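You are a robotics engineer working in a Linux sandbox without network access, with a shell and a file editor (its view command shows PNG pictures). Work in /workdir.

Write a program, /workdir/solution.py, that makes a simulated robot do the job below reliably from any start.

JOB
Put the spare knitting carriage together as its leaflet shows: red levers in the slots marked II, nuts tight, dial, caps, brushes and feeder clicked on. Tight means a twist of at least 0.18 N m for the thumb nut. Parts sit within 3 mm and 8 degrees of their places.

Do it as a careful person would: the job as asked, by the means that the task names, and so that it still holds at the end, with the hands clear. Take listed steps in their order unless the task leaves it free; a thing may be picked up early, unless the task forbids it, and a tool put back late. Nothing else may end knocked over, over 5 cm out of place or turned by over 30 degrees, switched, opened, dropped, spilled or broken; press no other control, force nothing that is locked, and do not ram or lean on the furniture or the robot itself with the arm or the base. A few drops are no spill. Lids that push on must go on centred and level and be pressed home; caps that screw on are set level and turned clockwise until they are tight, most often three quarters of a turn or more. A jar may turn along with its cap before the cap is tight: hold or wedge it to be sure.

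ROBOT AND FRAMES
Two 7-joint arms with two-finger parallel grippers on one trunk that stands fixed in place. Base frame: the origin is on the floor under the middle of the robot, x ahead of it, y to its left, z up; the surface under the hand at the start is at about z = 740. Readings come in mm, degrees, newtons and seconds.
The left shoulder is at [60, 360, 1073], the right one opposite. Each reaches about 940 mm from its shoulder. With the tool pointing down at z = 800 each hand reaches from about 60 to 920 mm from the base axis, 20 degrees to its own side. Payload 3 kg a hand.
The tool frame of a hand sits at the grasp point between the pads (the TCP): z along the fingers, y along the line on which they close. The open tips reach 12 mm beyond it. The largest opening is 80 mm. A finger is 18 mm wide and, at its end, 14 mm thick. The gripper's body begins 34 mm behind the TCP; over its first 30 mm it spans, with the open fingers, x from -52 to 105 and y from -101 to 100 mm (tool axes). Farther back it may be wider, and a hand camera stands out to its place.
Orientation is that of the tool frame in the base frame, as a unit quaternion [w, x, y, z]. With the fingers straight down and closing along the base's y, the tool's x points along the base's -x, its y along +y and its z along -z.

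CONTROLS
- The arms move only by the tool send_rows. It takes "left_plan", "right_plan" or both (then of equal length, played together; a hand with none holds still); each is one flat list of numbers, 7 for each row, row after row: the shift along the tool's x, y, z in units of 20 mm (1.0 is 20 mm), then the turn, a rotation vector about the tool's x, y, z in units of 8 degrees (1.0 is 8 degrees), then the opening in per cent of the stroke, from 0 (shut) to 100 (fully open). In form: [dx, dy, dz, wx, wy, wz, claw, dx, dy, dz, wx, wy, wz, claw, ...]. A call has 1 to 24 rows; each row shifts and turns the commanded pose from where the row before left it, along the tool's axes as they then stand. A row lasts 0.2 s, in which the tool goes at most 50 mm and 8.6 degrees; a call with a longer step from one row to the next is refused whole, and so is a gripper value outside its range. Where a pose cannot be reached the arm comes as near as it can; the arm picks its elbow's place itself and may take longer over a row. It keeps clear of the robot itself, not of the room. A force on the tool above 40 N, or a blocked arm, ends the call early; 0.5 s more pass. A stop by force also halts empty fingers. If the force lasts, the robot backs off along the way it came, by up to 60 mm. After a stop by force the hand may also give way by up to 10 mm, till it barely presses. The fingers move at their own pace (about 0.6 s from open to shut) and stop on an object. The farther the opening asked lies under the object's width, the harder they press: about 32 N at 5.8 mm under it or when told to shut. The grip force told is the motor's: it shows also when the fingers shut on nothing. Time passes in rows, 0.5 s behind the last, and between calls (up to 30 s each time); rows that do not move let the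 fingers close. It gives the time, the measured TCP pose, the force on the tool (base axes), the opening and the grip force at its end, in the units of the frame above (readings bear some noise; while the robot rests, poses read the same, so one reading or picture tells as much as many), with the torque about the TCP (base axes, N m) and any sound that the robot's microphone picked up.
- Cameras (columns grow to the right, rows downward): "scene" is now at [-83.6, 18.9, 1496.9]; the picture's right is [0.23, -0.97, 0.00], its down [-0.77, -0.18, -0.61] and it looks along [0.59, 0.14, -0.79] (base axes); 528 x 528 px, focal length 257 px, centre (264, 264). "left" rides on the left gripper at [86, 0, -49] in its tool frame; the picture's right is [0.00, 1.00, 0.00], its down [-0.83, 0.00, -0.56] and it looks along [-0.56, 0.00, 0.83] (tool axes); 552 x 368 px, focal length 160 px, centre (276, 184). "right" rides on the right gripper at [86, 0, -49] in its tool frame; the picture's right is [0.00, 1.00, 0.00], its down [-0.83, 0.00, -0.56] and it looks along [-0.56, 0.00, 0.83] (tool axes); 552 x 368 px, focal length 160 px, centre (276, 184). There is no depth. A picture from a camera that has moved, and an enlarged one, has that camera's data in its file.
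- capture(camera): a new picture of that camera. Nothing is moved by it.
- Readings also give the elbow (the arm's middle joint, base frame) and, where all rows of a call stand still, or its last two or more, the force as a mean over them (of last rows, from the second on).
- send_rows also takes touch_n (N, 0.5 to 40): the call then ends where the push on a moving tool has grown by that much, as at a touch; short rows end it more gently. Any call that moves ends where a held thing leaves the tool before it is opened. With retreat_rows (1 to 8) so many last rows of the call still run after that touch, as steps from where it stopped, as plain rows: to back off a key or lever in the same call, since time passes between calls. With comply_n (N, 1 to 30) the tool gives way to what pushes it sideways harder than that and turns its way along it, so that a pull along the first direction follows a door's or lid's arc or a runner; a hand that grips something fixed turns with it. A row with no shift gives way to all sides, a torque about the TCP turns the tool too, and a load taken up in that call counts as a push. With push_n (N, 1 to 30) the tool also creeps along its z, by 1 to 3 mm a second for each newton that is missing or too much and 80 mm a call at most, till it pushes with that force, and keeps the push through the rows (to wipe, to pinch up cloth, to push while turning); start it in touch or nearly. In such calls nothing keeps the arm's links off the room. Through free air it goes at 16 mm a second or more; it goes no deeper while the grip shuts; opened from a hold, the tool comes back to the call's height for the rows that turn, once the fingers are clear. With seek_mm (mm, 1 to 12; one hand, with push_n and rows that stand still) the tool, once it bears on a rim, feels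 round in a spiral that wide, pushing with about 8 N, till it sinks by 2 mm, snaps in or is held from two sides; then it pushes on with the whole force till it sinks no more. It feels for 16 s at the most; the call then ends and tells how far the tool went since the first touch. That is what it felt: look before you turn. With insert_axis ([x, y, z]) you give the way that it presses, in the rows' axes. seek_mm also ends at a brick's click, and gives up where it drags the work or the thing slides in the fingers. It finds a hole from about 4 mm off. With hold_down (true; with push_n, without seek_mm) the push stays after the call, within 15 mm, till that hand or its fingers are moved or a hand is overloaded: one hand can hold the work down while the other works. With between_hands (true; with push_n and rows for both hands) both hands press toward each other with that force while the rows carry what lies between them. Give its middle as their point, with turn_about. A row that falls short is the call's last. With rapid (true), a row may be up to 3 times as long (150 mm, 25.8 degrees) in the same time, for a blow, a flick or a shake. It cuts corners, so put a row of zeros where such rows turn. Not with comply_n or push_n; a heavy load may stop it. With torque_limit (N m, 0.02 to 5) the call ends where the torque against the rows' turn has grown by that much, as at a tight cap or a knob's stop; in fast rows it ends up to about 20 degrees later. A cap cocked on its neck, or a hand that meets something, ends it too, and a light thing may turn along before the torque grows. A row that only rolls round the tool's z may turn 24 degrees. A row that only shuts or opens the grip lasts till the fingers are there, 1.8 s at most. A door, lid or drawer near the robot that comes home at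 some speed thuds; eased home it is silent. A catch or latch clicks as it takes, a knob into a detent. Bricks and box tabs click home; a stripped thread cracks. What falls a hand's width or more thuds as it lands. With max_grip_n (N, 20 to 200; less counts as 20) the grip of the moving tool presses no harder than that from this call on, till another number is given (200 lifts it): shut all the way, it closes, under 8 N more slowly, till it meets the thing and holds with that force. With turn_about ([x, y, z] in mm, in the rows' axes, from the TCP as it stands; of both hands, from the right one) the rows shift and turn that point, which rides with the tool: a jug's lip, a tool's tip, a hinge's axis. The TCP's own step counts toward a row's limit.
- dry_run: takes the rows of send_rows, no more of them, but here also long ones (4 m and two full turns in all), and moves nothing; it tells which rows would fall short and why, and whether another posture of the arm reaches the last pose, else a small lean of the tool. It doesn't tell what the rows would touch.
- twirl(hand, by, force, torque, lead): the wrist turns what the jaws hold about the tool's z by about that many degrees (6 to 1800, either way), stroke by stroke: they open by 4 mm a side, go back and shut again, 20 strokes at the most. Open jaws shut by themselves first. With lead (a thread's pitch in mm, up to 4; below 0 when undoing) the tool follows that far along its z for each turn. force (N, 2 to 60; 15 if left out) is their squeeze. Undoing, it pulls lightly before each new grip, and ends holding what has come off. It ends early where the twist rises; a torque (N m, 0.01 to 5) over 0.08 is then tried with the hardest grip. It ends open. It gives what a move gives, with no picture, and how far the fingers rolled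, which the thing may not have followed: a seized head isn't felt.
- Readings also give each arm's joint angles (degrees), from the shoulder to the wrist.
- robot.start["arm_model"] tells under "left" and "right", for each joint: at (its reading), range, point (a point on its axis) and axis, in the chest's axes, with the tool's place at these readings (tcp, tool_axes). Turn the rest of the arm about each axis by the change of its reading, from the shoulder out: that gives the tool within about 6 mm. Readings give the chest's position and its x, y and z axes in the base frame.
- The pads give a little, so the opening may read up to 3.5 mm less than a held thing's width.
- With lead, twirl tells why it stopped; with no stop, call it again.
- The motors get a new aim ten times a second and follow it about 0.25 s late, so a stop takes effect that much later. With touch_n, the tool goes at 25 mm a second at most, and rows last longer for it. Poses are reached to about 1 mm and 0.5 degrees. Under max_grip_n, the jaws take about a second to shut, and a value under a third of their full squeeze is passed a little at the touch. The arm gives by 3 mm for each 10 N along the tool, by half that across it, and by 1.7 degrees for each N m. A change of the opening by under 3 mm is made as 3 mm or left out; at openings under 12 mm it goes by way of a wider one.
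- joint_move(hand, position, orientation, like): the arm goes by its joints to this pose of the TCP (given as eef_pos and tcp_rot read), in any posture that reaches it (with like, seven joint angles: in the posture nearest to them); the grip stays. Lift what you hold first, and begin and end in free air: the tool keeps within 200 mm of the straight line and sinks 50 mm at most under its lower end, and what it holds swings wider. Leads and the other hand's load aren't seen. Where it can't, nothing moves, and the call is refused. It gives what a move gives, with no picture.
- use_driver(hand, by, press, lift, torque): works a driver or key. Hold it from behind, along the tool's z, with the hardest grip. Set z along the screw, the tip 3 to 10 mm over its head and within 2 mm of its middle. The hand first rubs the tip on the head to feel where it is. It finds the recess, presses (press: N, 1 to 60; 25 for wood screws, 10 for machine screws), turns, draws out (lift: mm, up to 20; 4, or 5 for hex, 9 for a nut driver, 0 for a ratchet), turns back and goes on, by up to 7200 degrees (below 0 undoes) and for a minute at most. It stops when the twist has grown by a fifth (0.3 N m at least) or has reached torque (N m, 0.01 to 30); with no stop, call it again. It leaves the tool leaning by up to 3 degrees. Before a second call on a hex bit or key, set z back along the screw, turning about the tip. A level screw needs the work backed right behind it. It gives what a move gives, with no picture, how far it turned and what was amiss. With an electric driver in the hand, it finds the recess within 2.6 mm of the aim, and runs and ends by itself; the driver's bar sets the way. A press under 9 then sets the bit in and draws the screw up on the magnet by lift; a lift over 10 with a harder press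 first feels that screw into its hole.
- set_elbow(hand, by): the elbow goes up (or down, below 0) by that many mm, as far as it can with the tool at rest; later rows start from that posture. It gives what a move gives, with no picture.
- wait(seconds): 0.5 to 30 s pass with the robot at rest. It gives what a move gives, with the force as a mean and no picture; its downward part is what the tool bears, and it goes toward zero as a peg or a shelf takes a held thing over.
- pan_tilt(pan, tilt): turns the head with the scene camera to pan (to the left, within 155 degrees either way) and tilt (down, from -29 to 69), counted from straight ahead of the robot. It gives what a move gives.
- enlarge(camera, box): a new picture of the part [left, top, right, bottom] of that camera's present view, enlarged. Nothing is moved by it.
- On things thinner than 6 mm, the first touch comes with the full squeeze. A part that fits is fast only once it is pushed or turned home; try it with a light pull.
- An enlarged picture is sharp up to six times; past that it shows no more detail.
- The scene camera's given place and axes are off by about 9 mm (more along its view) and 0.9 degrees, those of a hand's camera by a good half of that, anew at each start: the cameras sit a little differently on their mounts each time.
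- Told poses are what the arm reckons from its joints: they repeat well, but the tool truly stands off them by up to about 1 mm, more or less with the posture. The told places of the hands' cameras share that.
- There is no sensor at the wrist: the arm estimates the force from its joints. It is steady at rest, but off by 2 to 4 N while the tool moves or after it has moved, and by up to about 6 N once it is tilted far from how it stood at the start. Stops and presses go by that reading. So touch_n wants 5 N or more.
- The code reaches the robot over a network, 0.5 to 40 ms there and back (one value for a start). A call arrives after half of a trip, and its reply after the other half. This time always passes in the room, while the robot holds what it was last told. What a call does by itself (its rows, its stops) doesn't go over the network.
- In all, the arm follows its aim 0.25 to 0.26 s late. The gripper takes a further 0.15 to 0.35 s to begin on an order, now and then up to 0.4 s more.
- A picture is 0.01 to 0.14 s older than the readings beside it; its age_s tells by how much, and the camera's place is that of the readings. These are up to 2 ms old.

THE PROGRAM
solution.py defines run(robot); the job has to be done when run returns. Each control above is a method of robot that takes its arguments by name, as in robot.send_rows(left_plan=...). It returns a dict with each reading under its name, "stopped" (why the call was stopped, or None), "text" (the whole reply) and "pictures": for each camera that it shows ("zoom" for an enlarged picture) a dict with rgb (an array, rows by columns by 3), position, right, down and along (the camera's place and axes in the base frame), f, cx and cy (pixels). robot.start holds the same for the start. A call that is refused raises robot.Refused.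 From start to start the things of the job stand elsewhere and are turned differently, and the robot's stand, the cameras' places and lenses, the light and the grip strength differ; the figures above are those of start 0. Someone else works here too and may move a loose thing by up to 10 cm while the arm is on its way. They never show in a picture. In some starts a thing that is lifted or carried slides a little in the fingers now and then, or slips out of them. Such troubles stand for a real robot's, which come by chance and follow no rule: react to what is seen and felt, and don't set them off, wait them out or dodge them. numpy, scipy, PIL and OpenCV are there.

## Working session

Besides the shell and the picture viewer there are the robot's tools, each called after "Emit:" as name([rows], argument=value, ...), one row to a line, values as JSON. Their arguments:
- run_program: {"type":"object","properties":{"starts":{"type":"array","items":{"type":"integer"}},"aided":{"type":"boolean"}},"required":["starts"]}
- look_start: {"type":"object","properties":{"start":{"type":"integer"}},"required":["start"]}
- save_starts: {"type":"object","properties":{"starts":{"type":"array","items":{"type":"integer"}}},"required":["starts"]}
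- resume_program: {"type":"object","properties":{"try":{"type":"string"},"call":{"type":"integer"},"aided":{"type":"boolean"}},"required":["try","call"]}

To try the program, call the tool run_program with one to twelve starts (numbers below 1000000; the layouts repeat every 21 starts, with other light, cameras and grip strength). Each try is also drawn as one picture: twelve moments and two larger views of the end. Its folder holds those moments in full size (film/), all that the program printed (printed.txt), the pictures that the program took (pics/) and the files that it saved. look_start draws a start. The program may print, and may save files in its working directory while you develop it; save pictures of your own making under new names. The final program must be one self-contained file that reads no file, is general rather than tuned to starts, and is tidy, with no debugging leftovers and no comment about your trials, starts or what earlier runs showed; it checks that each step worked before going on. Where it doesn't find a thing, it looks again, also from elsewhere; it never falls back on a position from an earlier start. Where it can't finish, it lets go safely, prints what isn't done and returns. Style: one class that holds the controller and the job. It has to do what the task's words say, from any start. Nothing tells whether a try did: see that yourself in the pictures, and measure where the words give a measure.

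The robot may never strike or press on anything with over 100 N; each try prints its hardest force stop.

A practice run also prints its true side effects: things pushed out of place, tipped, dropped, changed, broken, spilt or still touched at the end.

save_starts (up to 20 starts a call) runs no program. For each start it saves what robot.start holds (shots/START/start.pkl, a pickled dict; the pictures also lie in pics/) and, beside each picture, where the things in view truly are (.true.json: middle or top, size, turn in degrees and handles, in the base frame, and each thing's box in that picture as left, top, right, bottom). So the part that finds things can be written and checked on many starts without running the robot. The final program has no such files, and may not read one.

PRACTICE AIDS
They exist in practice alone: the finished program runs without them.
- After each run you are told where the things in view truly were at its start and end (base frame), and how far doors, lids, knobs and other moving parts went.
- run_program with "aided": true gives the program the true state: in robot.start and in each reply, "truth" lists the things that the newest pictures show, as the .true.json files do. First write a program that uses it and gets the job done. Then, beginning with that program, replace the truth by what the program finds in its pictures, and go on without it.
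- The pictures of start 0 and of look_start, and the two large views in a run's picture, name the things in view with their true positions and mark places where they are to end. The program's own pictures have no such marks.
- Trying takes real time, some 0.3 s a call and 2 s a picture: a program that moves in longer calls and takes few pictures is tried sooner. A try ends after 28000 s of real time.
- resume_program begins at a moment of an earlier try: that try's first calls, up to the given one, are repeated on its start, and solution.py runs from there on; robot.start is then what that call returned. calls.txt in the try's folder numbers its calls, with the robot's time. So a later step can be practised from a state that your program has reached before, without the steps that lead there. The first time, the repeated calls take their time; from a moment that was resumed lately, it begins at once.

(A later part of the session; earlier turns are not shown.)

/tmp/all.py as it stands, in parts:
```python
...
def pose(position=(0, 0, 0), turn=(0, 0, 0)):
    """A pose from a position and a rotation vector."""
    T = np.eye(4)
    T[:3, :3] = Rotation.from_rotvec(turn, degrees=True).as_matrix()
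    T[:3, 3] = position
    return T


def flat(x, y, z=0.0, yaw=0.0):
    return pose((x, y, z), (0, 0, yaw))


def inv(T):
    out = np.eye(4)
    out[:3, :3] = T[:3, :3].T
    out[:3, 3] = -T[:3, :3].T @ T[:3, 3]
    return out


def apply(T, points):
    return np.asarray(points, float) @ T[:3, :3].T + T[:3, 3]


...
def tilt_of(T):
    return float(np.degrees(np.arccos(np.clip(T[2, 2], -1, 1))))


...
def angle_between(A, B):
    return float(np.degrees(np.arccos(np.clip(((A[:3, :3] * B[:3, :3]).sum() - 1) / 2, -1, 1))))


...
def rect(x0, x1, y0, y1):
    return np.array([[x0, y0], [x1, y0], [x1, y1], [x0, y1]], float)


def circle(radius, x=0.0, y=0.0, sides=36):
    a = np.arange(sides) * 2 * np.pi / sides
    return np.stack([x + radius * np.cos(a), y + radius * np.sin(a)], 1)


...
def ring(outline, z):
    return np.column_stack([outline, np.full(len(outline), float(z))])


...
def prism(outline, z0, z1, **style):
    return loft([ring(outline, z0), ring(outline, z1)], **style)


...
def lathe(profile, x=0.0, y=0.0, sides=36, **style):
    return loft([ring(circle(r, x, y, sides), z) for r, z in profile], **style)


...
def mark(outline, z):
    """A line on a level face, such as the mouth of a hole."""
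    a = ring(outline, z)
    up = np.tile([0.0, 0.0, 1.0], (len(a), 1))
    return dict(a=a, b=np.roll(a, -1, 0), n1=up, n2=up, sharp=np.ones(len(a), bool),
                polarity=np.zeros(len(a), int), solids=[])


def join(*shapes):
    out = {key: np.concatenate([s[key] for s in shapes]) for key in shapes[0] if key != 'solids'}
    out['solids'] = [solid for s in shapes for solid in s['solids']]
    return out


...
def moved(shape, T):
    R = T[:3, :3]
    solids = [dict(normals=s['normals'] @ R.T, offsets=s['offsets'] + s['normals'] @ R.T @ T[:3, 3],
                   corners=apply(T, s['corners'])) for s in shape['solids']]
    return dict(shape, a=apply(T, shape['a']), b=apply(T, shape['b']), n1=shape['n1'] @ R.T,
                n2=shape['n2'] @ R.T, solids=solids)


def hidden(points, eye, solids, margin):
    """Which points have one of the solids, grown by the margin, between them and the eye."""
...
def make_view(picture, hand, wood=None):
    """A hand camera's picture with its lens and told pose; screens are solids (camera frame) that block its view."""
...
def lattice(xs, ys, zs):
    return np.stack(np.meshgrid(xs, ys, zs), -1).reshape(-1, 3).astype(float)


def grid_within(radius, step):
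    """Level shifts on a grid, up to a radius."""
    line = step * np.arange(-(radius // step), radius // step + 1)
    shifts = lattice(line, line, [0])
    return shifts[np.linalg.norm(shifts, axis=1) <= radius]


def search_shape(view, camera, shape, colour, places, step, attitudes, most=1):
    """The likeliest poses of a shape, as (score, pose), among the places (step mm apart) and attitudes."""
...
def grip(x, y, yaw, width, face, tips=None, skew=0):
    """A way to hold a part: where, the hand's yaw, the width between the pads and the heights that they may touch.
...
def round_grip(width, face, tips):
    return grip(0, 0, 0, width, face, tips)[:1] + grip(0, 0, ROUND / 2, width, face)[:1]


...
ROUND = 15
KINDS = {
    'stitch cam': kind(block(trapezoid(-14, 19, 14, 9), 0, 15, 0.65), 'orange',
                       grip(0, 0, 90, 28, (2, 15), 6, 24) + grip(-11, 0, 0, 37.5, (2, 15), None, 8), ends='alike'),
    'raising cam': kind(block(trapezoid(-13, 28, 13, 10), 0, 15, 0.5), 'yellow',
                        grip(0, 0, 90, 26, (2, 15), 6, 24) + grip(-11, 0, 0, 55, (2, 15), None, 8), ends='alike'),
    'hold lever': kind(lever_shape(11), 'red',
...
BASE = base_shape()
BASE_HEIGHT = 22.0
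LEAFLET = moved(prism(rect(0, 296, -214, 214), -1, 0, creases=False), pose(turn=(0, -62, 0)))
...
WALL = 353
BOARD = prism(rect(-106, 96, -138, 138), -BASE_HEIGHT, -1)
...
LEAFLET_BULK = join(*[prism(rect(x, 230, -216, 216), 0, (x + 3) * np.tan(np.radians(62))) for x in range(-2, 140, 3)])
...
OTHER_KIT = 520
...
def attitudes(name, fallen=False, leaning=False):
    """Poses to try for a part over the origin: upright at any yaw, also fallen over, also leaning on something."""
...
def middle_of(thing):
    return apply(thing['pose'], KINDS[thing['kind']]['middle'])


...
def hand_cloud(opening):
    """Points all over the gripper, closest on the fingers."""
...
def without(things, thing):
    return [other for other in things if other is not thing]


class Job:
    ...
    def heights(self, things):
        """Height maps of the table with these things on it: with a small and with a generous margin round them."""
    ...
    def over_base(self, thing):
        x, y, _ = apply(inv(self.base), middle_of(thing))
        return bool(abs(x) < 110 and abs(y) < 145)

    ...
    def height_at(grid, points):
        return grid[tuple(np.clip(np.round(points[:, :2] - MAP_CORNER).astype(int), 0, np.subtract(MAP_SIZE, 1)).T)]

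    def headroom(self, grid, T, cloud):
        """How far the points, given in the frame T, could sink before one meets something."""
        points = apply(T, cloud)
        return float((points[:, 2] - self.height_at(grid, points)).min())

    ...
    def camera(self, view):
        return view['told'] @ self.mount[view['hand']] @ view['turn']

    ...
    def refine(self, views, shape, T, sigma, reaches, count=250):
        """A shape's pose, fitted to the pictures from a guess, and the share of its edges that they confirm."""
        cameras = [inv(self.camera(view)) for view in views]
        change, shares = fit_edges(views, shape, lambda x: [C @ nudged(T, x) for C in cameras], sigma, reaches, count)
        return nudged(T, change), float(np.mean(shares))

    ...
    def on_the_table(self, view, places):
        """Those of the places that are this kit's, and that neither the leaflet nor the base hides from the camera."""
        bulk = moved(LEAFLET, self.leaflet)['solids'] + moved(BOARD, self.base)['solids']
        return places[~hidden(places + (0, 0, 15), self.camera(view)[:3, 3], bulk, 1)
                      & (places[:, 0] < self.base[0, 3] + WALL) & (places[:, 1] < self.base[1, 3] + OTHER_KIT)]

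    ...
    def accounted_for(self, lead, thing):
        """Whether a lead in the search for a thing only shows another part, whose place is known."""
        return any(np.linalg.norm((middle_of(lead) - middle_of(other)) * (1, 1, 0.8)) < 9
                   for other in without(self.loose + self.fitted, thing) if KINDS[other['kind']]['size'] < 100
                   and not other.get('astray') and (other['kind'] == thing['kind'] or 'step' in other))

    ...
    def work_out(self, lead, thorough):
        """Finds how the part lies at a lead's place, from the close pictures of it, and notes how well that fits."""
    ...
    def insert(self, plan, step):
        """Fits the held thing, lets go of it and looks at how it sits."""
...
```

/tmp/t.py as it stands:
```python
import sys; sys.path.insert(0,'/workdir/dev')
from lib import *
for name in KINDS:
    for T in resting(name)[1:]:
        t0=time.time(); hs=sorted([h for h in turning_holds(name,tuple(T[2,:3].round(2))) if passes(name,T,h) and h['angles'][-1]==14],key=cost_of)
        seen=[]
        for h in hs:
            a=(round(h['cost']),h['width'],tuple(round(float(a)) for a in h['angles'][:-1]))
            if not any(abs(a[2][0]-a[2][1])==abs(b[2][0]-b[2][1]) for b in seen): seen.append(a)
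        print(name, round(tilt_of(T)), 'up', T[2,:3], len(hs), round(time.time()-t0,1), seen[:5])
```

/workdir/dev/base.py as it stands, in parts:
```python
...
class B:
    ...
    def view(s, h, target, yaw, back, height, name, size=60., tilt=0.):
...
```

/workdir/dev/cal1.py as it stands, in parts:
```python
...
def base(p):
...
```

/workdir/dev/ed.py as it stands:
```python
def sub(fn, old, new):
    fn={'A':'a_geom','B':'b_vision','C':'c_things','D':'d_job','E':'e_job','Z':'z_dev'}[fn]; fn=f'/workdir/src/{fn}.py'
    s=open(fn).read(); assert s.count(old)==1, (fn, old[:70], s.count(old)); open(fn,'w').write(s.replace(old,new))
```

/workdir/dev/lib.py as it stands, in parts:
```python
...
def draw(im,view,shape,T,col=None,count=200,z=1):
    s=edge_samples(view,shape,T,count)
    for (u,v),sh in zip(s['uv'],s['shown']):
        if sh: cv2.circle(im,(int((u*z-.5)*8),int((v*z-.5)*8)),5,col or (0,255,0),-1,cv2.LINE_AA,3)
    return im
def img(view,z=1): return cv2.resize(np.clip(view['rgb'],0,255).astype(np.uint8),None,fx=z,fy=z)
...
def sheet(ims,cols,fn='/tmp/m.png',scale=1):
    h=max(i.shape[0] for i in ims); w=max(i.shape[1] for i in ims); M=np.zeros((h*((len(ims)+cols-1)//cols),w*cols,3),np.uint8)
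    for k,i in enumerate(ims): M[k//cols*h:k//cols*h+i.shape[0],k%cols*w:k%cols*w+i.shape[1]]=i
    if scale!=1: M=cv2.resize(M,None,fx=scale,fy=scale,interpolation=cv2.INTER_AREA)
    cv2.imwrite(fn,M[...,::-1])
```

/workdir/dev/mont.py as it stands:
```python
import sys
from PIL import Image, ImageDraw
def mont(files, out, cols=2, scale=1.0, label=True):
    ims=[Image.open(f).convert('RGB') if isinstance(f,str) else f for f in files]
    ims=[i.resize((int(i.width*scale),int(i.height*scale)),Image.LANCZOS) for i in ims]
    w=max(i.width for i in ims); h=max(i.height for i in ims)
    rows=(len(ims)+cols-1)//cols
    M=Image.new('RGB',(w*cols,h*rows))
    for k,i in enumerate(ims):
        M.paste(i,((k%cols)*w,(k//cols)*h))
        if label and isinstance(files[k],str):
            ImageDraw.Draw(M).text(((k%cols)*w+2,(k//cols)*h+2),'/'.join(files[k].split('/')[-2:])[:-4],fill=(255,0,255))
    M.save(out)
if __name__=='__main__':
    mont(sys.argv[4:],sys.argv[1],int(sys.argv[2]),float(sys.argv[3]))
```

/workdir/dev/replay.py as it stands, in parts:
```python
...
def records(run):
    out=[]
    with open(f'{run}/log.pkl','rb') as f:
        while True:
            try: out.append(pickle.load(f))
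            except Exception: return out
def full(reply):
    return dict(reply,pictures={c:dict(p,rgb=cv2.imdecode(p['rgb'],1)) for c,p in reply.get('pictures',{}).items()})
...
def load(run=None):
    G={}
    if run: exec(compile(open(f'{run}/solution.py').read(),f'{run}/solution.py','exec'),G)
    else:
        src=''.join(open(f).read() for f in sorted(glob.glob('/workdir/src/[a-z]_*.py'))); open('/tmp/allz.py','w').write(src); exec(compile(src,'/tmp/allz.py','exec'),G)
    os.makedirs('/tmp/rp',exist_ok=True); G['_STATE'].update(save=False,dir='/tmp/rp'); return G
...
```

```bash
cd /workdir; cp -r src dev/src_v6; cd dev; python3 - <<'E'
from ed import sub
sub('A', '''def mark(outline, z):
    """A line on a level face, such as the mouth of a hole."""
    a = ring(outline, z)
    up = np.tile([0.0, 0.0, 1.0], (len(a), 1))''', '''def mark(outline, z, facing=1.0):
    """A line on a level face that looks up (1) or down (-1), such as the mouth of a hole."""
    a = ring(outline, z)
    up = np.tile([0.0, 0.0, facing], (len(a), 1))''')
sub('C', '''                     mark(circle(3.3), 20)), 'pale', round_grip(26, (4, 20), 11), ROUND),''',
 '''                     mark(circle(3.3), 20), mark(circle(3.3), 0, -1), mark(circle(7.6), 0, -1)), 'pale',
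                round_grip(26, (4, 20), 11), ROUND),''')
sub('C', '''BOARD = prism(rect(-106, 96, -138, 138), -BASE_HEIGHT, -1)
BASE_BULK = join(BASE, BOARD, prism(rect(-22, 70, -114, 114), 0, 4), prism(rect(-48, 97, -139, 139), -BASE_HEIGHT, 0),
                 prism(rect(0, 28, -168, 168), -BASE_HEIGHT, -12), prism(rect(WALL, 600, -1100, 1100), 0, 900))''',
'''BOARD = join(*[prism(rect(*sides), -BASE_HEIGHT, top) for *sides, top in (
    (-108, 98, -140, 140, -9), (-37, 97, -139, 139, 0), (-95, -37, -61, 61, -0.5), (-48, -37, 86, 139, 0),
    (-48, -37, -139, -86, 0), (0, 28, -168, 168, -12))])
BASE_BULK = join(BASE, BOARD, prism(rect(-22, 70, -114, 114), 0, 4), prism(rect(WALL, 600, -1100, 1100), 0, 900))''')
sub('C', '''(-faces[:, 3] < 2 * part['middle'][2])]''', '''(-faces[:, 3] < 2.8 * part['middle'][2])]''')
sub('D', '''    def on_the_table(self, view, places):
        """Those of the places that are this kit's, and that neither the leaflet nor the base hides from the camera."""
        bulk = moved(LEAFLET, self.leaflet)['solids'] + moved(BOARD, self.base)['solids']
        return places[~hidden(places + (0, 0, 15), self.camera(view)[:3, 3], bulk, 1)
                      & (places[:, 0] < self.base[0, 3] + WALL) & (places[:, 1] < self.base[1, 3] + OTHER_KIT)]
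''', '''    def ground_in_view(self, view, places, highest, thing=None):
        """The places, set on what is below them: those where a part of this kit may lie and the camera could see it.

        Highest is how far over the table they may be.
        """
        ground = cv2.morphologyEx(self.heights(without(self.fitted, thing))[0], cv2.MORPH_OPEN, np.ones((21, 21)))
        places = np.column_stack([places[:, :2], self.height_at(ground, places)])
        bulk = moved(LEAFLET, self.leaflet)['solids'] + moved(BOARD, self.base)['solids']
        return places[~hidden(places + (0, 0, 15), self.camera(view)[:3, 3], bulk, 1)
                      & (places[:, 1] < self.base[1, 3] + OTHER_KIT) & (places[:, 2] < self.table + highest)]
''')
sub('D', '''        places = self.on_the_table(view, grid_within(560, step) + (620, view['told'][1, 3], self.table))
''', '''        places = self.ground_in_view(view, grid_within(560, step) + (620, view['told'][1, 3], 0), 65 if fallen else 1)
''')
sub('D', '''        ground = cv2.morphologyEx(self.heights([t for t in without(self.fitted, thing) if t['kind'] == 'cover'])[0],
                                  cv2.MORPH_OPEN, np.ones((21, 21)))
        places = grid_within(135, 4) + centre
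        places[:, 2] = self.height_at(ground, places)
        places = self.on_the_table(view, places[places[:, 2] < self.table + 65])
''', '''        places = self.ground_in_view(view, grid_within(135, 4) + centre, 65, thing)
''')
sub('D', '''attitudes(name, True), 8)]
        return [lead for lead in found if not self.accounted_for(lead, thing)][:4]''', '''attitudes(name, True), 10)]
        return [lead for lead in found if not self.accounted_for(lead, thing)][:6 if part['colour'] == 'pale' else 4]''')
sub('D', '''                   and not other.get('astray') and (other['kind'] == thing['kind'] or 'step' in other))''',
'''                   and not other.get('astray')
                   and (other['kind'] == thing['kind'] or 'step' in other or lead.get('score', 1) < 0.75))''')
sub('D', '''            score = (share + self.score(views, name, T)[0]) / 2 + 0.06 * (tilt_of(T) < 45) - 0.05 * sunk
''', '''            faint = part['colour'] == 'pale' and self.over_base(lead)       # pale on pale
            score = (share + self.score(views, name, T)[0]) / 2 + 0.06 * (tilt_of(T) < 45) + 0.05 * (faint - sunk)
''')
E
cat > /tmp/wo.py <<'E'
import sys, pickle; sys.path.insert(0,'/workdir/dev')
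from replay import *
G=load(); globals().update(G)
def case(run, name, calls, at):
    run='/workdir/runs/'+run; r=records(run)
    st=[f for f in sorted(glob.glob(run+'/state*.pkl'),key=lambda f:int(f.split('state')[-1][:-4])) if int(f.split('state')[-1][:-4])<calls[0]][-1]
    j=Job.__new__(Job); vars(j).update(pickle.load(open(st,'rb')))
    lead=dict(kind=name,pose=pose(np.array(at)-KINDS[name]['middle']),views=[])
    for c in calls:
        h=r[c][1]['camera']; G['_STATE']['n']=c
        lead['views'].append(make_view(full(r[c][2])['pictures']['zoom'],h,j.wood[h]))
        j.work_out(lead,False); print(' ',c,round(lead['score'],2),round(tilt_of(lead['pose'])),middle_of(lead))
    j.work_out(lead,True); print(run,name,'=>',round(lead['score'],2),round(tilt_of(lead['pose'])),middle_of(lead))
case('029_start7','raising cam',[215,221,225],(548,114,764))
case('029_start30','nut',[911,919+1,926],(720,10,765))
case('029_start18','nut',[602,606],(588,75,765))
case('029_start23','nut',[1178,1184,1188],(603,123,768))
E
python3 /tmp/wo.py | grep -v "   start"
```

```text
  215 0.98 90 [552.21 122.12 777.87]
  221 0.9 90 [552.4  121.62 776.73]
  225 0.87 90 [552.56 121.61 776.81]
/workdir/runs/029_start7 raising cam => 0.88 90 [552.56 121.61 776.81]
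  911 0 0 [720.  10. 765.]
  920 0 0 [720.  10. 765.]
  926 0 0 [720.  10. 765.]
/workdir/runs/029_start30 nut => 0 0 [720.  10. 765.]
  602 0.87 17 [590.01  75.61 755.54]
  606 0.78 12 [589.72  75.87 758.26]
/workdir/runs/029_start18 nut => 0.78 12 [589.75  75.69 758.02]
  1178 0.56 4 [614.72 128.81 753.62]
  1184 0.51 20 [613.6  122.   761.02]
  1188 0.51 15 [610.35 127.01 774.56]
/workdir/runs/029_start23 nut => 0.71 91 [608.75 127.53 776.56]
```

```bash
cd /workdir/dev; python3 /tmp/wo.py | sed -n 10,32p; cd ..; python3 dev/mont.py /tmp/m.png 3 0.9 /tmp/rp/f{911,920,926,602,606}.jpg
```

```text
/workdir/runs/029_start7 raising cam => 0.88 90 [552.56 121.61 776.81]
  911 0 0 [720.  10. 765.]
  920 0 0 [720.  10. 765.]
  926 0 0 [720.  10. 765.]
926    0s   start -0.68 share 0.00 tilt 0.00 [690.00 -20.00 733.00]
926    0s   start -0.81 share 0.00 tilt 28.00 [690.00 -20.00 733.00]
926    0s   start -0.81 share 0.00 tilt 28.00 [690.00 -20.00 733.00]
926    0s   start -0.81 share 0.00 tilt 28.00 [690.00 -20.00 733.00]
926    0s   start -0.18 share 0.00 tilt 0.00 [698.00 -12.00 743.00]
/workdir/runs/029_start30 nut => 0 0 [720.  10. 765.]
  602 0.87 17 [590.01  75.61 755.54]
  606 0.78 12 [589.72  75.87 758.26]
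606    0s   start 0.71 share 0.53 tilt 35.92 [588.43 75.81 759.58]
606    0s   start 0.78 share 0.64 tilt 12.25 [589.75 75.69 758.02]
606    0s   start 0.71 share 0.55 tilt 28.90 [589.15 76.31 760.26]
606    0s   start 0.69 share 0.52 tilt 35.14 [588.48 75.96 759.51]
606    0s   start 0.76 share 0.62 tilt 12.59 [589.70 75.68 757.98]
/workdir/runs/029_start18 nut => 0.78 12 [589.75  75.69 758.02]
  1178 0.56 4 [614.72 128.81 753.62]
  1184 0.51 20 [613.6  122.   761.02]
  1188 0.51 15 [610.35 127.01 774.56]
1188    0s   start 0.66 share 0.70 tilt 86.80 [608.47 127.73 776.63]
1188    0s   start 0.71 share 0.80 tilt 90.59 [608.75 127.53 776.56]
```

View /tmp/m.png

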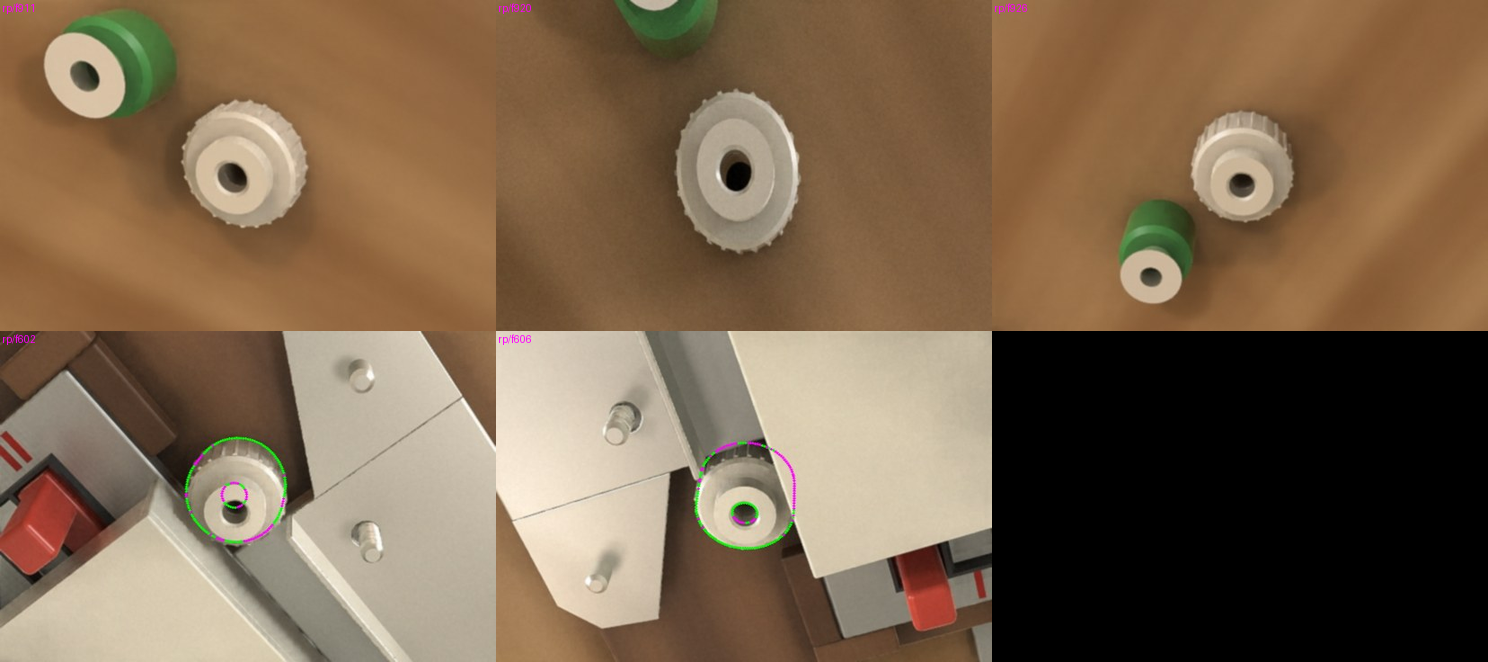

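```bash
cd /workdir/dev; python3 - <<'E'
from ed import sub
sub('D', '''            first_upright = tilt_of(T) < 1 and all(tilt_of(other) > 1 for other in starts)
            if first_upright or len(starts) < 1 + 3 * thorough and all(angle_between(T, other) > 30 for other in starts):
''', '''            level = abs(T[2, 2]) > 0.999 and all(abs(tilt_of(T) - tilt_of(other)) > 1 for other in starts)
            if level or len(starts) < 1 + 4 * thorough and all(angle_between(T, other) > 30 for other in starts):
''')
E
sed -i 's/\[911,919+1,926\],(720,10,765)/[912,920,926],(653,-90,750)/' /tmp/wo.py; sed -i 's/\[912,920,926\]/[911,920,926]/' /tmp/wo.py; python3 /tmp/wo.py | sed -n 11,45p
```

```text
225    0s   start 0.87 share 0.78 tilt 90.09 [552.56 121.61 776.81]
/workdir/runs/029_start7 raising cam => 0.88 90 [552.56 121.61 776.81]
  911 0.81 179 [651.45 -89.66 755.48]
  920 0.69 179 [653.99 -90.94 748.58]
  926 0.7 179 [653.98 -90.96 748.8 ]
926    0s   start 0.57 share 0.72 tilt 4.06 [653.59 -90.87 743.23]
926    0s   start 0.56 share 0.70 tilt 4.70 [653.52 -90.83 743.36]
926    0s   start 0.57 share 0.72 tilt 4.30 [653.58 -90.79 743.33]
926    0s   start 0.57 share 0.72 tilt 4.46 [653.55 -90.82 743.34]
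926    0s   start 0.56 share 0.71 tilt 4.54 [653.52 -90.89 743.32]
926    0s   start 0.70 share 0.66 tilt 179.04 [653.98 -90.98 748.76]
926    0s   start 0.70 share 0.66 tilt 178.92 [653.97 -90.98 748.78]
/workdir/runs/029_start30 nut => 0.7 179 [653.97 -90.98 748.78]
  602 0.87 17 [590.01  75.61 755.54]
  606 0.78 12 [589.72  75.87 758.26]
606    0s   start 0.71 share 0.53 tilt 35.92 [588.43 75.81 759.58]
606    0s   start 0.78 share 0.64 tilt 12.25 [589.75 75.69 758.02]
606    0s   start 0.71 share 0.55 tilt 28.90 [589.15 76.31 760.26]
606    0s   start 0.69 share 0.52 tilt 35.14 [588.48 75.96 759.51]
606    0s   start 0.60 share 0.57 tilt 65.68 [588.47 72.80 759.68]
606    0s   start 0.70 share 0.65 tilt 179.04 [589.72 75.67 764.25]
606    0s   start 0.76 share 0.62 tilt 12.59 [589.70 75.68 757.98]
/workdir/runs/029_start18 nut => 0.78 12 [589.75  75.69 758.02]
  1178 0.56 4 [614.72 128.81 753.62]
  1184 0.51 20 [613.6  122.   761.02]
  1188 0.51 15 [610.35 127.01 774.56]
1188    0s   start 0.66 share 0.70 tilt 86.80 [608.47 127.73 776.63]
1188    0s   start 0.71 share 0.80 tilt 90.59 [608.75 127.53 776.56]
1188    0s   start 0.46 share 0.47 tilt 62.33 [611.56 129.01 775.00]
1188    0s   start 0.53 share 0.60 tilt 86.53 [613.97 124.75 776.38]
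1188    0s   start 0.48 share 0.48 tilt 92.19 [611.28 128.22 775.35]
1188    0s   start 0.37 share 0.32 tilt 174.77 [614.97 130.47 771.98]
1188    0s   start 0.50 share 0.45 tilt 15.43 [610.33 126.97 774.61]
1188    0s   start 0.50 share 0.46 tilt 14.74 [610.33 127.00 774.59]
/workdir/runs/029_start23 nut => 0.71 91 [608.75 127.53 776.56]
```

```bash
cd /workdir/dev; cat > /tmp/wo2.py <<'E'
import sys, pickle; sys.path.insert(0,'/workdir/dev')
from replay import *
G=load(); globals().update(G)
import lib
run='/workdir/runs/029_start30'; r=records(run)
j=Job.__new__(Job); vars(j).update(pickle.load(open(run+'/state'+[f for f in ('%03d'%k for k in range(910,880,-1)) if os.path.exists(run+'/state'+f+'.pkl')][0]+'.pkl','rb')))
views=[make_view(full(r[c][2])['pictures']['zoom'],r[c][1]['camera'],j.wood[r[c][1]['camera']]) for c in (911,920,926)]
T=pose((653.97,-90.98,758.8),(180,0,0))
def nut(hub,ch,rb,mk):
    return join(lathe([(8.05, 0), (8.05, 6.85)], creases=False), lathe([(13-ch,6.85),(13,6.85+ch),(13,19),(12,20)],creases=False), mark(circle(3.3), 20), mark(circle(rb), 0, -1), *[mark(circle(r),z,-1) for r,z in mk])
for ch,rb,mk in ((0.01,3.3,[(7.6,0)]),(1,3.3,[(7.6,0)]),(1,3.3,[(8.0,0)]),(1,3.3,[(7.3,0)]),(1,3.3,[]),(1.5,3.3,[(8,0)]),(1,3.1,[(8,0)]),(1,3.5,[(8,0)])):
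    sh=nut(8.05,ch,rb,mk); T2,share=j.refine(views,sh,T,(3,3,3,8,8,8),(2.5,1.5,1,0.7)); print(ch,rb,mk,round(share,2),T2[:3,3],tilt_of(T2))
sh=nut(8.05,1,3.3,[(8,0)]); T2,share=j.refine(views,sh,T,(3,3,3,8,8,8),(2.5,1.5,1,0.7))
lib.sheet([lib.draw(lib.img(v,3),v,sh,inv(j.camera(v))@T2,(255,0,0),150,3)[250:850,500:1150] for v in views],3)
E
python3 /tmp/wo2.py
```

```text
0.01 3.3 [(7.6, 0)] 0.66 [654.13 -90.88 758.77] 178.95103553131418
1 3.3 [(7.6, 0)] 0.62 [654.09 -90.8  759.11] 178.47161216322468
1 3.3 [(8.0, 0)] 0.79 [654.   -90.88 758.73] 178.8392560219183
1 3.3 [(7.3, 0)] 0.58 [654.1  -90.82 759.  ] 178.60727005022858
1 3.3 [] 0.76 [654.06 -90.88 758.54] 178.6379197115984
1.5 3.3 [(8, 0)] 0.75 [653.97 -90.85 758.77] 178.19553915358458
1 3.1 [(8, 0)] 0.77 [653.97 -90.87 758.83] 178.67708577262218
1 3.5 [(8, 0)] 0.76 [653.98 -90.88 758.77] 178.72520583272137
```

View /tmp/m.png

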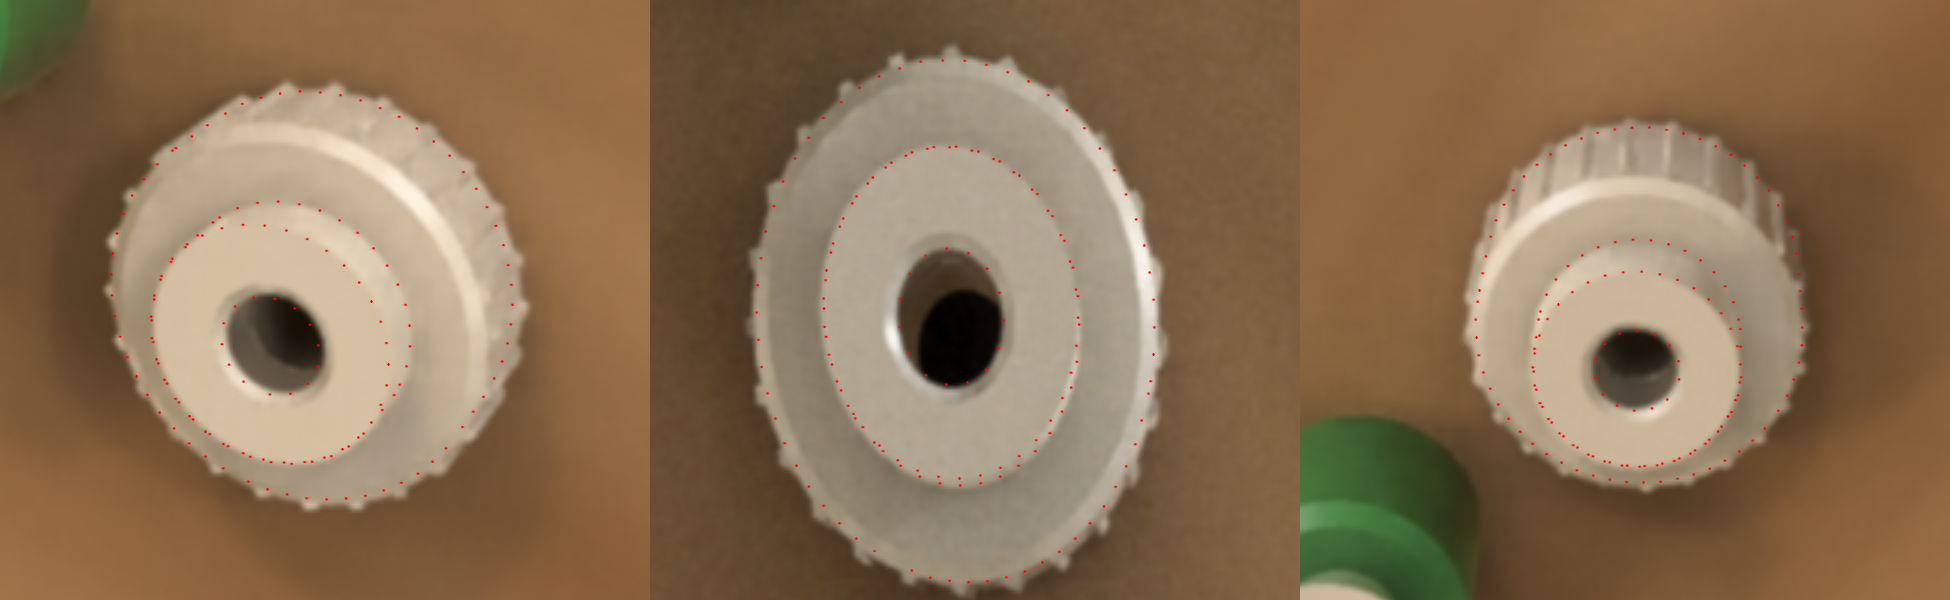

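```bash
cd /workdir/dev; python3 - <<'E'
from ed import sub
sub('C', "mark(circle(7.6), 0, -1)", "mark(circle(8), 0, -1)")
sub('D', '''    def ground_in_view(self, view, places, highest, thing=None):
        """The places, set on what is below them: those where a part of this kit may lie and the camera could see it.

        Highest is how far over the table they may be.
        """
        ground = cv2.morphologyEx(self.heights(without(self.fitted, thing))[0], cv2.MORPH_OPEN, np.ones((21, 21)))
        places = np.column_stack([places[:, :2], self.height_at(ground, places)])
''', '''    def ground(self, thing=None):
        """A height map of what is broad enough for a thing to lie on."""
        cores = cv2.erode(self.heights(without(self.fitted, thing))[0], np.ones((23, 23)))
        return cv2.dilate(cores, np.ones((15, 15)))

    def places_in_view(self, view, places, ground, highest):
        """Those of the places, set on the ground, where the camera could see a part of this kit.

        Highest is how far over the table they may be.
        """
        places = np.column_stack([places[:, :2], self.height_at(ground, places)])
''')
sub('D', '''        places = self.ground_in_view(view, grid_within(560, step) + (620, view['told'][1, 3], 0), 65 if fallen else 1)
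''', '''        places = self.places_in_view(view, grid_within(560, step) + (620, view['told'][1, 3], 0), self.ground(),
                                     65 if fallen else 1)
''')
sub('D', '''        places = self.ground_in_view(view, grid_within(135, 4) + centre, 65, thing)
        found = [dict(kind=name, pose=T, views=[]) for _, T in search_shape(
''', '''        ground = self.ground(thing)
        places = self.places_in_view(view, grid_within(135, 4) + centre, ground, 65)
        found = [dict(kind=name, pose=T, views=[], ground=ground) for _, T in search_shape(
''')
sub('D', '''            sunk = max(0, self.table - 1.5 - apply(T, part['cloud'])[:, 2].min())
            faint''', '''            sunk = max(0, -2 - self.headroom(lead['ground'], T, part['cloud']))
            faint''')
E
sed -i 's/views=\[\])/views=[],ground=j.ground())/' /tmp/wo.py; python3 /tmp/wo.py | sed -n 11,45p
```

```text
225    0s   start 0.87 share 0.78 tilt 90.09 [552.56 121.61 776.81]
/workdir/runs/029_start7 raising cam => 0.88 90 [552.56 121.61 776.81]
  911 0.81 180 [652.68 -90.2  751.96]
  920 0.81 179 [654.01 -90.95 748.4 ]
  926 0.8 179 [654.   -90.99 748.64]
926    0s   start 0.59 share 0.73 tilt 4.12 [653.59 -90.86 743.23]
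926    0s   start 0.58 share 0.70 tilt 3.80 [653.62 -90.83 743.21]
926    0s   start 0.59 share 0.72 tilt 3.94 [653.63 -90.81 743.20]
926    0s   start 0.60 share 0.72 tilt 4.52 [653.55 -90.81 743.37]
926    0s   start 0.58 share 0.70 tilt 4.59 [653.52 -90.88 743.33]
926    0s   start 0.80 share 0.81 tilt 179.49 [654.00 -90.99 748.63]
926    0s   start 0.80 share 0.81 tilt 179.37 [653.98 -90.99 748.63]
/workdir/runs/029_start30 nut => 0.8 179 [654.   -90.99 748.63]
  602 0.83 180 [589.61  75.5  764.66]
  606 0.79 180 [589.72  75.66 764.17]
606    0s   start 0.56 share 0.65 tilt 12.20 [589.73 75.79 758.12]
606    0s   start 0.49 share 0.52 tilt 36.11 [588.46 75.82 759.68]
606    0s   start 0.54 share 0.62 tilt 12.26 [589.75 75.74 758.08]
606    0s   start 0.59 share 0.63 tilt 17.05 [588.71 74.74 759.05]
606    0s   start 0.46 share 0.52 tilt 29.58 [588.56 76.03 759.13]
606    0s   start 0.79 share 0.82 tilt 179.56 [589.72 75.67 764.16]
606    0s   start 0.79 share 0.81 tilt 179.58 [589.73 75.66 764.16]
/workdir/runs/029_start18 nut => 0.79 180 [589.72  75.67 764.16]
  1178 0.07 175 [611.93 129.29 765.07]
  1184 0.52 91 [610.8  129.26 777.65]
  1188 0.7 90 [608.75 127.49 776.54]
1188    0s   start 0.70 share 0.79 tilt 90.11 [608.78 127.55 776.52]
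1188    0s   start 0.71 share 0.81 tilt 90.05 [608.76 127.51 776.51]
1188    0s   start 0.46 share 0.46 tilt 63.02 [611.62 129.12 774.93]
1188    0s   start 0.46 share 0.43 tilt 118.52 [611.46 128.53 777.93]
1188    0s   start 0.51 share 0.57 tilt 82.53 [613.24 124.81 776.12]
1188    0s   start 0.32 share 0.36 tilt 178.74 [615.55 129.79 770.39]
1188    0s   start 0.47 share 0.40 tilt 14.79 [610.56 127.86 773.92]
1188    0s   start 0.71 share 0.81 tilt 90.10 [608.78 127.55 776.52]
/workdir/runs/029_start23 nut => 0.71 90 [608.78 127.55 776.52]
```

```bash
cd /workdir/dev; python3 - <<'E'
from ed import sub
sub('C', '''BASE_BULK = join(BASE, BOARD, prism(rect(-22, 70, -114, 114), 0, 4), prism(rect(WALL, 600, -1100, 1100), 0, 900))''',
'''BOARD_AND_WALL = join(BOARD, prism(rect(353, 600, -1100, 1100), 0, 900))
BASE_BULK = join(BASE, BOARD_AND_WALL, prism(rect(-22, 70, -114, 114), 0, 4))''')
sub('C', "WALL = 353\n", "")
sub('D', '''    def heights(self, things):''', '''    def heights(self, things, bulk=BASE_BULK):''')
sub('D', '''moved(BASE_BULK, self.base)['solids'] + moved(LEAFLET_BULK''', '''moved(bulk, self.base)['solids'] + moved(LEAFLET_BULK''')
sub('D', '''self.heights(without(self.fitted, thing))[0], np.ones((23, 23)))''', '''self.heights(without(self.fitted, thing), BOARD_AND_WALL)[0], np.ones((23, 23)))''')
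sub('D', '''            sunk = max(0, -2 - self.headroom(lead['ground'], T, part['cloud']))
''', '''            sunk = np.clip(-2 - self.headroom(lead['ground'], T, part['cloud']), 0, 5)
''')
E
grep -n "WALL" ../src/*.py; python3 /tmp/wo.py | grep "=>"
```

```text
../src/c_things.py:129:BOARD_AND_WALL = join(BOARD, prism(rect(353, 600, -1100, 1100), 0, 900))
../src/c_things.py:130:BASE_BULK = join(BASE, BOARD_AND_WALL, prism(rect(-22, 70, -114, 114), 0, 4))
../src/d_job.py:379:        cores = cv2.erode(self.heights(without(self.fitted, thing), BOARD_AND_WALL)[0], np.ones((23, 23)))
/workdir/runs/029_start7 raising cam => 0.88 90 [552.56 121.61 776.81]
/workdir/runs/029_start30 nut => 0.8 179 [654.   -90.99 748.63]
/workdir/runs/029_start18 nut => 0.79 180 [589.72  75.67 764.16]
/workdir/runs/029_start23 nut => 0.65 87 [608.51 127.7  776.78]
```

```bash
cd /workdir; grep -h "closed" runs/02[789]_*/notes.txt | awk '{d=$4-$6; k=$6; n[k]++; if(!(k in lo)||d<lo[k])lo[k]=d; s[k]+=d} END{for(k in n) print k, n[k], s[k]/n[k], lo[k]}' | sort -n; cd dev; python3 - <<'E'
from ed import sub
sub('C', '''    return [dict(at=(x, y), yaw=yaw + turn, width=width, face=face, tips=tips, skew=skew) for turn in (0, 180)]

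''', '''    return [dict(at=(x, y), yaw=yaw + turn, width=width, face=face, tips=tips, skew=skew, stand=np.eye(4))
            for turn in (0, 180)]


def edge_grip(y, thickness):
    """A way to hold a part that stands on edge: by its top and its underside."""
    stand = pose((0, y, thickness / 2), (90, 0, 0))
    return [dict(way, stand=stand) for way in grip(0, 0, 0, thickness, (-7, 7), None, None)]

''')
sub('C', '''                       grip(0, 0, 90, 28, (2, 15), 6, 24) + grip(-11, 0, 0, 37.5, (2, 15), None, 8), ends='alike'),''',
'''                       grip(0, 0, 90, 28, (2, 15), 6, 24) + grip(-11, 0, 0, 37.5, (2, 15), None, 8) + edge_grip(0, 15),
                       ends='alike'),''')
sub('C', '''                        grip(0, 0, 90, 26, (2, 15), 6, 24) + grip(-11, 0, 0, 55, (2, 15), None, 8), ends='alike'),''',
'''                        grip(0, 0, 90, 26, (2, 15), 6, 24) + grip(-11, 0, 0, 55, (2, 15), None, 8) + edge_grip(0, 15),
                        ends='alike'),''')
sub('C', '''grip(0, 15, 90, 11, (12, 31), 17, 40)),''', '''grip(0, 15, 90, 11, (12, 31), 17, 40)
                       + edge_grip(-15, 5.6)),''')
sub('C', '''grip(0, 15, 90, 14, (12, 31), 17, 40)),''', '''grip(0, 15, 90, 14, (12, 31), 17, 40)
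                       + edge_grip(-15, 5.6)),''')
sub('C', '''        frame = flat(0, 0, 0, spin) @ flat(*way['at'], 0, way['yaw'])''', '''        frame = flat(0, 0, 0, spin) @ way['stand'] @ flat(*way['at'], 0, way['yaw'])''')
sub('C', '''for pair in ((-28, 48), (-22, 44), (-12, 48), (-28, 30)) for order in (1, -1)]
            + [(0, 48),''', '''for pair in ((-28, 48), (-22, 44), (-12, 48), (-28, 30)) for order in (1, -1)]
            + [(-28, 56), (0, 48),''')
sub('C', '''    The fingertips have to clear the ground with the grip's frame at each of the poses.
    """
    low, high = way['face']
    places = lattice(np.arange(-15, 15.1), [0], np.arange(low - 10, high + 15))
    tips = apply(hand, ring(rect(-9, 9, -opening / 2 - 15, opening / 2 + 15), 12)) + places[:, None]
    clear = np.min([apply(T, tips)[..., 2].min(1) for T in poses], 0) > 1.3
''', '''    The hand has to clear the ground with the grip's frame at each of the poses.
    """
    low, high = way['face']
    places = lattice(np.arange(-15, 15.1), [0], np.arange(low - 10, high + 15))
    cloud = apply(hand, hand_cloud(round(opening)))
    clear = np.min([apply(T, places)[:, 2] + (cloud @ T[2, :3]).min() for T in poses], 0) > 1.3
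''')
sub('C', '''                    + 0.05 * abs(take) + 60 / bite''', '''                    + 0.05 * abs(take) + 8 * (put > 50) + 60 / bite''')
E
python3 /tmp/t.py 2>&1 | cut -c1-230
```

```text
8 16 -0.69375 -1
10.40 1 -1.2 -1.2
11 31 -0.477419 -0.9
12 123 -0.700813 -1.2
14 26 -0.661538 -1.1
16 19 -0.936842 -1.2
17.60 27 -1.5 -1.9
18 98 -0.913265 -1.5
20 11 -0.972727 -1.4
26 74 -1.09324 -2
28 349 -1 -28
34 8 -0.8625 -1
37.50 5 -1.22 -2.9
44 28 -1.20357 -1.8
46 3 -0.633333 -0.7
48 18 -0.322222 -0.5
52 19 -1.77368 -3.2
55 7 -0.228571 -0.6
stitch cam 180 up [ 0.  0. -1.] 24 0.6 [(21, 37.5, (0, 0, -180, 180, 38))]
stitch cam 90 up [-0.34  0.94  0.  ] 12 0.3 [(52, 15, (0, 0, -160, 90, 53))]
stitch cam 90 up [-0.34 -0.94  0.  ] 12 0.3 [(52, 15, (0, 0, 20, 90, 53))]
stitch cam 90 up [-1.  0.  0.] 46 0.7 [(28, 37.5, (-28, 48, -14, 1, 51)), (31, 37.5, (-22, 44, -24, 1, 51)), (33, 37.5, (-12, 48, 150, 179, 50)), (33, 37.5, (-28, 56, -6, 1, 32)), (35, 37.5, (-28, 30, -32, 0, 51))]
stitch cam 90 up [1. 0. 0.] 16 0.3 [(41, 37.5, (0, 48, -42, 1, 13)), (52, 15, (0, 0, -90, 90, 52))]
raising cam 180 up [ 0.  0. -1.] 24 0.5 [(20, 55, (0, 0, -180, 180, 38))]
raising cam 90 up [1. 0. 0.] 12 0.3 [(52, 15, (0, 0, -90, 90, 52))]
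raising cam 90 up [-1.  0.  0.] 46 0.7 [(27, 55, (-28, 48, -14, 1, 51)), (31, 55, (-22, 44, -24, 1, 51)), (33, 55, (-12, 48, -30, 1, 50)), (33, 55, (-28, 56, -6, 1, 32)), (34, 55, (-28, 30, -32, 0, 51))]
raising cam 90 up [-0.57  0.82 -0.  ] 12 0.3 [(52, 15, (0, 0, 145, 90, 55))]
raising cam 90 up [-0.57 -0.82  0.  ] 12 0.3 [(52, 15, (0, 0, 35, 90, 55))]
hold lever 90 up [-1.  0.  0.] 27 0.8 [(34, 12, (-28, 48, -14, 1, 13)), (39, 12, (-28, 56, -6, 1, 13)), (53, 12, (0, 0, -90, 90, 56))]
hold lever 90 up [1. 0. 0.] 27 0.7 [(34, 12, (-28, 48, -14, 1, 13)), (39, 12, (-28, 56, -6, 1, 13)), (53, 12, (0, 0, -90, 90, 56))]
hold lever 92 up [ 0.   -1.   -0.04] 32 0.9 [(33, 11, (-28, 48, -16, 0, 21)), (37, 11, (-22, 44, -26, 0, 23)), (38, 11, (-12, 48, -32, 0, 43)), (38, 11, (-28, 56, -8, 0, 21)), (41, 11, (-28, 30, -34, 0, 21))]
hold lever 140 up [ 0.    0.64 -0.77] 15 0.4 [(51, 11, (-28, 48, -64, 0, 51)), (56, 11, (-28, 56, -56, 0, 51)), (83, 11, (0, 0, -140, 140, 66))]
slip lever 90 up [1. 0. 0.] 29 0.7 [(32, 12, (-28, 48, -14, 1, 21)), (34, 12, (-22, 44, -24, 1, 33)), (37, 12, (-28, 56, -6, 1, 21)), (53, 12, (0, 0, -90, 90, 56))]
slip lever 90 up [-1.  0.  0.] 29 0.7 [(32, 12, (-28, 48, -14, 1, 21)), (34, 12, (-22, 44, -24, 1, 33)), (37, 12, (-28, 56, -6, 1, 21)), (53, 12, (0, 0, -90, 90, 56))]
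slip lever 92 up [ 0.   -1.   -0.04] 32 0.9 [(32, 14, (-28, 48, -16, 0, 21)), (36, 14, (-22, 44, -26, 0, 23)), (37, 14, (-12, 48, -32, 0, 43)), (37, 14, (-28, 56, -8, 0, 21)), (40, 14, (-28, 30, -34, 0, 21))]
slip lever 140 up [ 0.    0.64 -0.77] 15 0.4 [(50, 14, (-28, 48, -64, 0, 51)), (55, 14, (-28, 56, -56, 0, 51)), (82, 14, (0, 0, -140, 140, 66))]
cover 168 up [ 0.21  0.   -0.98] 0 0.1 []
tripper 180 up [ 0.  0. -1.] 54 1.0 [(58, 34, (-28, 48, -104, 90, 31)), (62, 34, (-22, 44, -114, 90, 37)), (63, 34, (-12, 48, -120, 90, 39)), (65, 34, (-28, 56, -96, 90, 16)), (65, 34, (-28, 30, -122, 90, 37))]
tripper 90 up [ 0. -1.  0.] 20 0.4 [(29, 34, (-28, 48, -14, 1, 23)), (32, 34, (-22, 44, -24, 1, 36)), (33, 34, (-12, 48, -30, 1, 40)), (35, 34, (-28, 30, -32, 0, 33)), (51, 34, (0, 0, 90, 90, 40))]
tripper 90 up [0. 1. 0.] 20 0.4 [(29, 34, (-28, 48, -14, 1, 23)), (32, 34, (-22, 44, -24, 1, 36)), (33, 34, (-12, 48, -30, 1, 40)), (35, 34, (-28, 30, -32, 0, 33)), (51, 34, (0, 0, -90, 90, 40))]
tripper 90 up [1. 0. 0.] 22 0.4 [(30, 18, (-28, 48, -14, 1, 39)), (33, 18, (-22, 44, -24, 0, 52)), (35, 18, (-12, 48, -30, 1, 56)), (35, 18, (-28, 56, -6, 1, 23)), (37, 18, (-28, 30, -32, 1, 40))]
tripper 129 up [ 0.78  0.   -0.62] 12 0.2 [(52, 18, (0, 0, -128, 128, 62))]
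tripper 52 up [-0.56  0.55  0.62] 0 0.1 []
tripper 52 up [-0.56 -0.55  0.62] 0 0.1 []
tripper 90 up [-1.  0.  0.] 24 0.5 [(29, 18, (-28, 48, -14, 1, 56)), (32, 18, (-22, 44, -24, 1, 57)), (34, 18, (-28, 56, -6, 1, 40)), (34, 18, (-12, 48, -30, 1, 56)), (36, 18, (-28, 30, -32, 0, 59))]
ring 180 up [ 0.  0. -1.] 12 0.6 [(23, 52, (0, 0, -180, 180, 14))]
dial 180 up [ 0.  0. -1.] 14 0.7 [(62, 44, (-28, 56, -96, 90, 41)), (80, 44, (0, 0, -180, 180, 46))]
dial 90 up [-0.91  0.42 -0.  ] 23 1.0 [(27, 44, (-28, 48, -14, 0, 57)), (31, 44, (-22, 44, -24, 0, 56)), (33, 44, (-28, 56, -6, 0, 40)), (33, 44, (-12, 48, -30, 0, 55)), (34, 44, (-28, 30, -32, 0, 57))]
handle 95 up [ 1.    0.   -0.09] 48 2.8 [(31, 46, (-28, 48, -19, 0, 21)), (38, 10.4, (-28, 56, -11, 0, 60)), (51, 46, (0, 0, -95, 95, 28))]
cap 180 up [ 0.  0. -1.] 18 1.0 [(60, 18, (-28, 48, -104, 90, 27)), (67, 18, (-28, 56, -96, 90, 14)), (82, 18, (0, 0, -180, 180, 42))]
cap 90 up [-0.57  0.82  0.  ] 21 1.1 [(29, 18, (-28, 48, -14, 1, 35)), (33, 18, (-22, 44, -24, 1, 49)), (34, 18, (-12, 48, -30, 1, 53)), (36, 18, (-28, 30, -32, 1, 39)), (37, 18, (-28, 56, -6, 1, 15))]
sinker plate 176 up [ 0.07  0.   -1.  ] 0 3.3 []
nut 180 up [ 0.  0. -1.] 18 0.8 [(58, 26, (-28, 48, -104, 90, 43)), (63, 26, (-28, 56, -96, 90, 33)), (81, 26, (0, 0, -180, 180, 50))]
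nut 90 up [0.42 0.91 0.  ] 17 0.8 [(28, 26, (-28, 48, -14, 1, 59)), (31, 26, (-22, 44, -24, 1, 58)), (33, 26, (-28, 56, -6, 1, 48)), (51, 26, (0, 0, 90, 90, 55))]
nut 54 up [-0.47  0.66  0.58] 24 1.0 [(22, 26, (-12, 48, 0, 1, 57)), (22, 26, (-22, 44, 0, 1, 57)), (23, 26, (-28, 48, 0, 1, 55)), (23, 26, (-28, 30, 0, 1, 55)), (24, 26, (0, 48, -6, 0, 60))]
feeder 90 up [-0.26 -0.97 -0.  ] 21 1.1 [(29, 20, (-28, 48, -14, 1, 48)), (32, 20, (-22, 44, -24, 1, 57)), (34, 20, (-12, 48, -30, 1, 56)), (34, 20, (-28, 56, -6, 1, 31)), (36, 20, (-28, 30, -32, 0, 48))]
feeder 180 up [ 0.  0. -1.] 34 2.0 [(58, 20, (-28, 48, -104, 90, 58)), (62, 20, (-22, 44, -114, 90, 58)), (64, 20, (-12, 48, -120, 90, 56)), (64, 20, (-28, 56, -96, 90, 27)), (66, 20, (-28, 30, -122, 90, 59))]
brush 180 up [ 0.  0. -1.] 0 0.1 []
brush 123 up [ 0.76 -0.36 -0.54] 2 0.6 [(54, 16, (0, 0, -123, 123, 19))]
```

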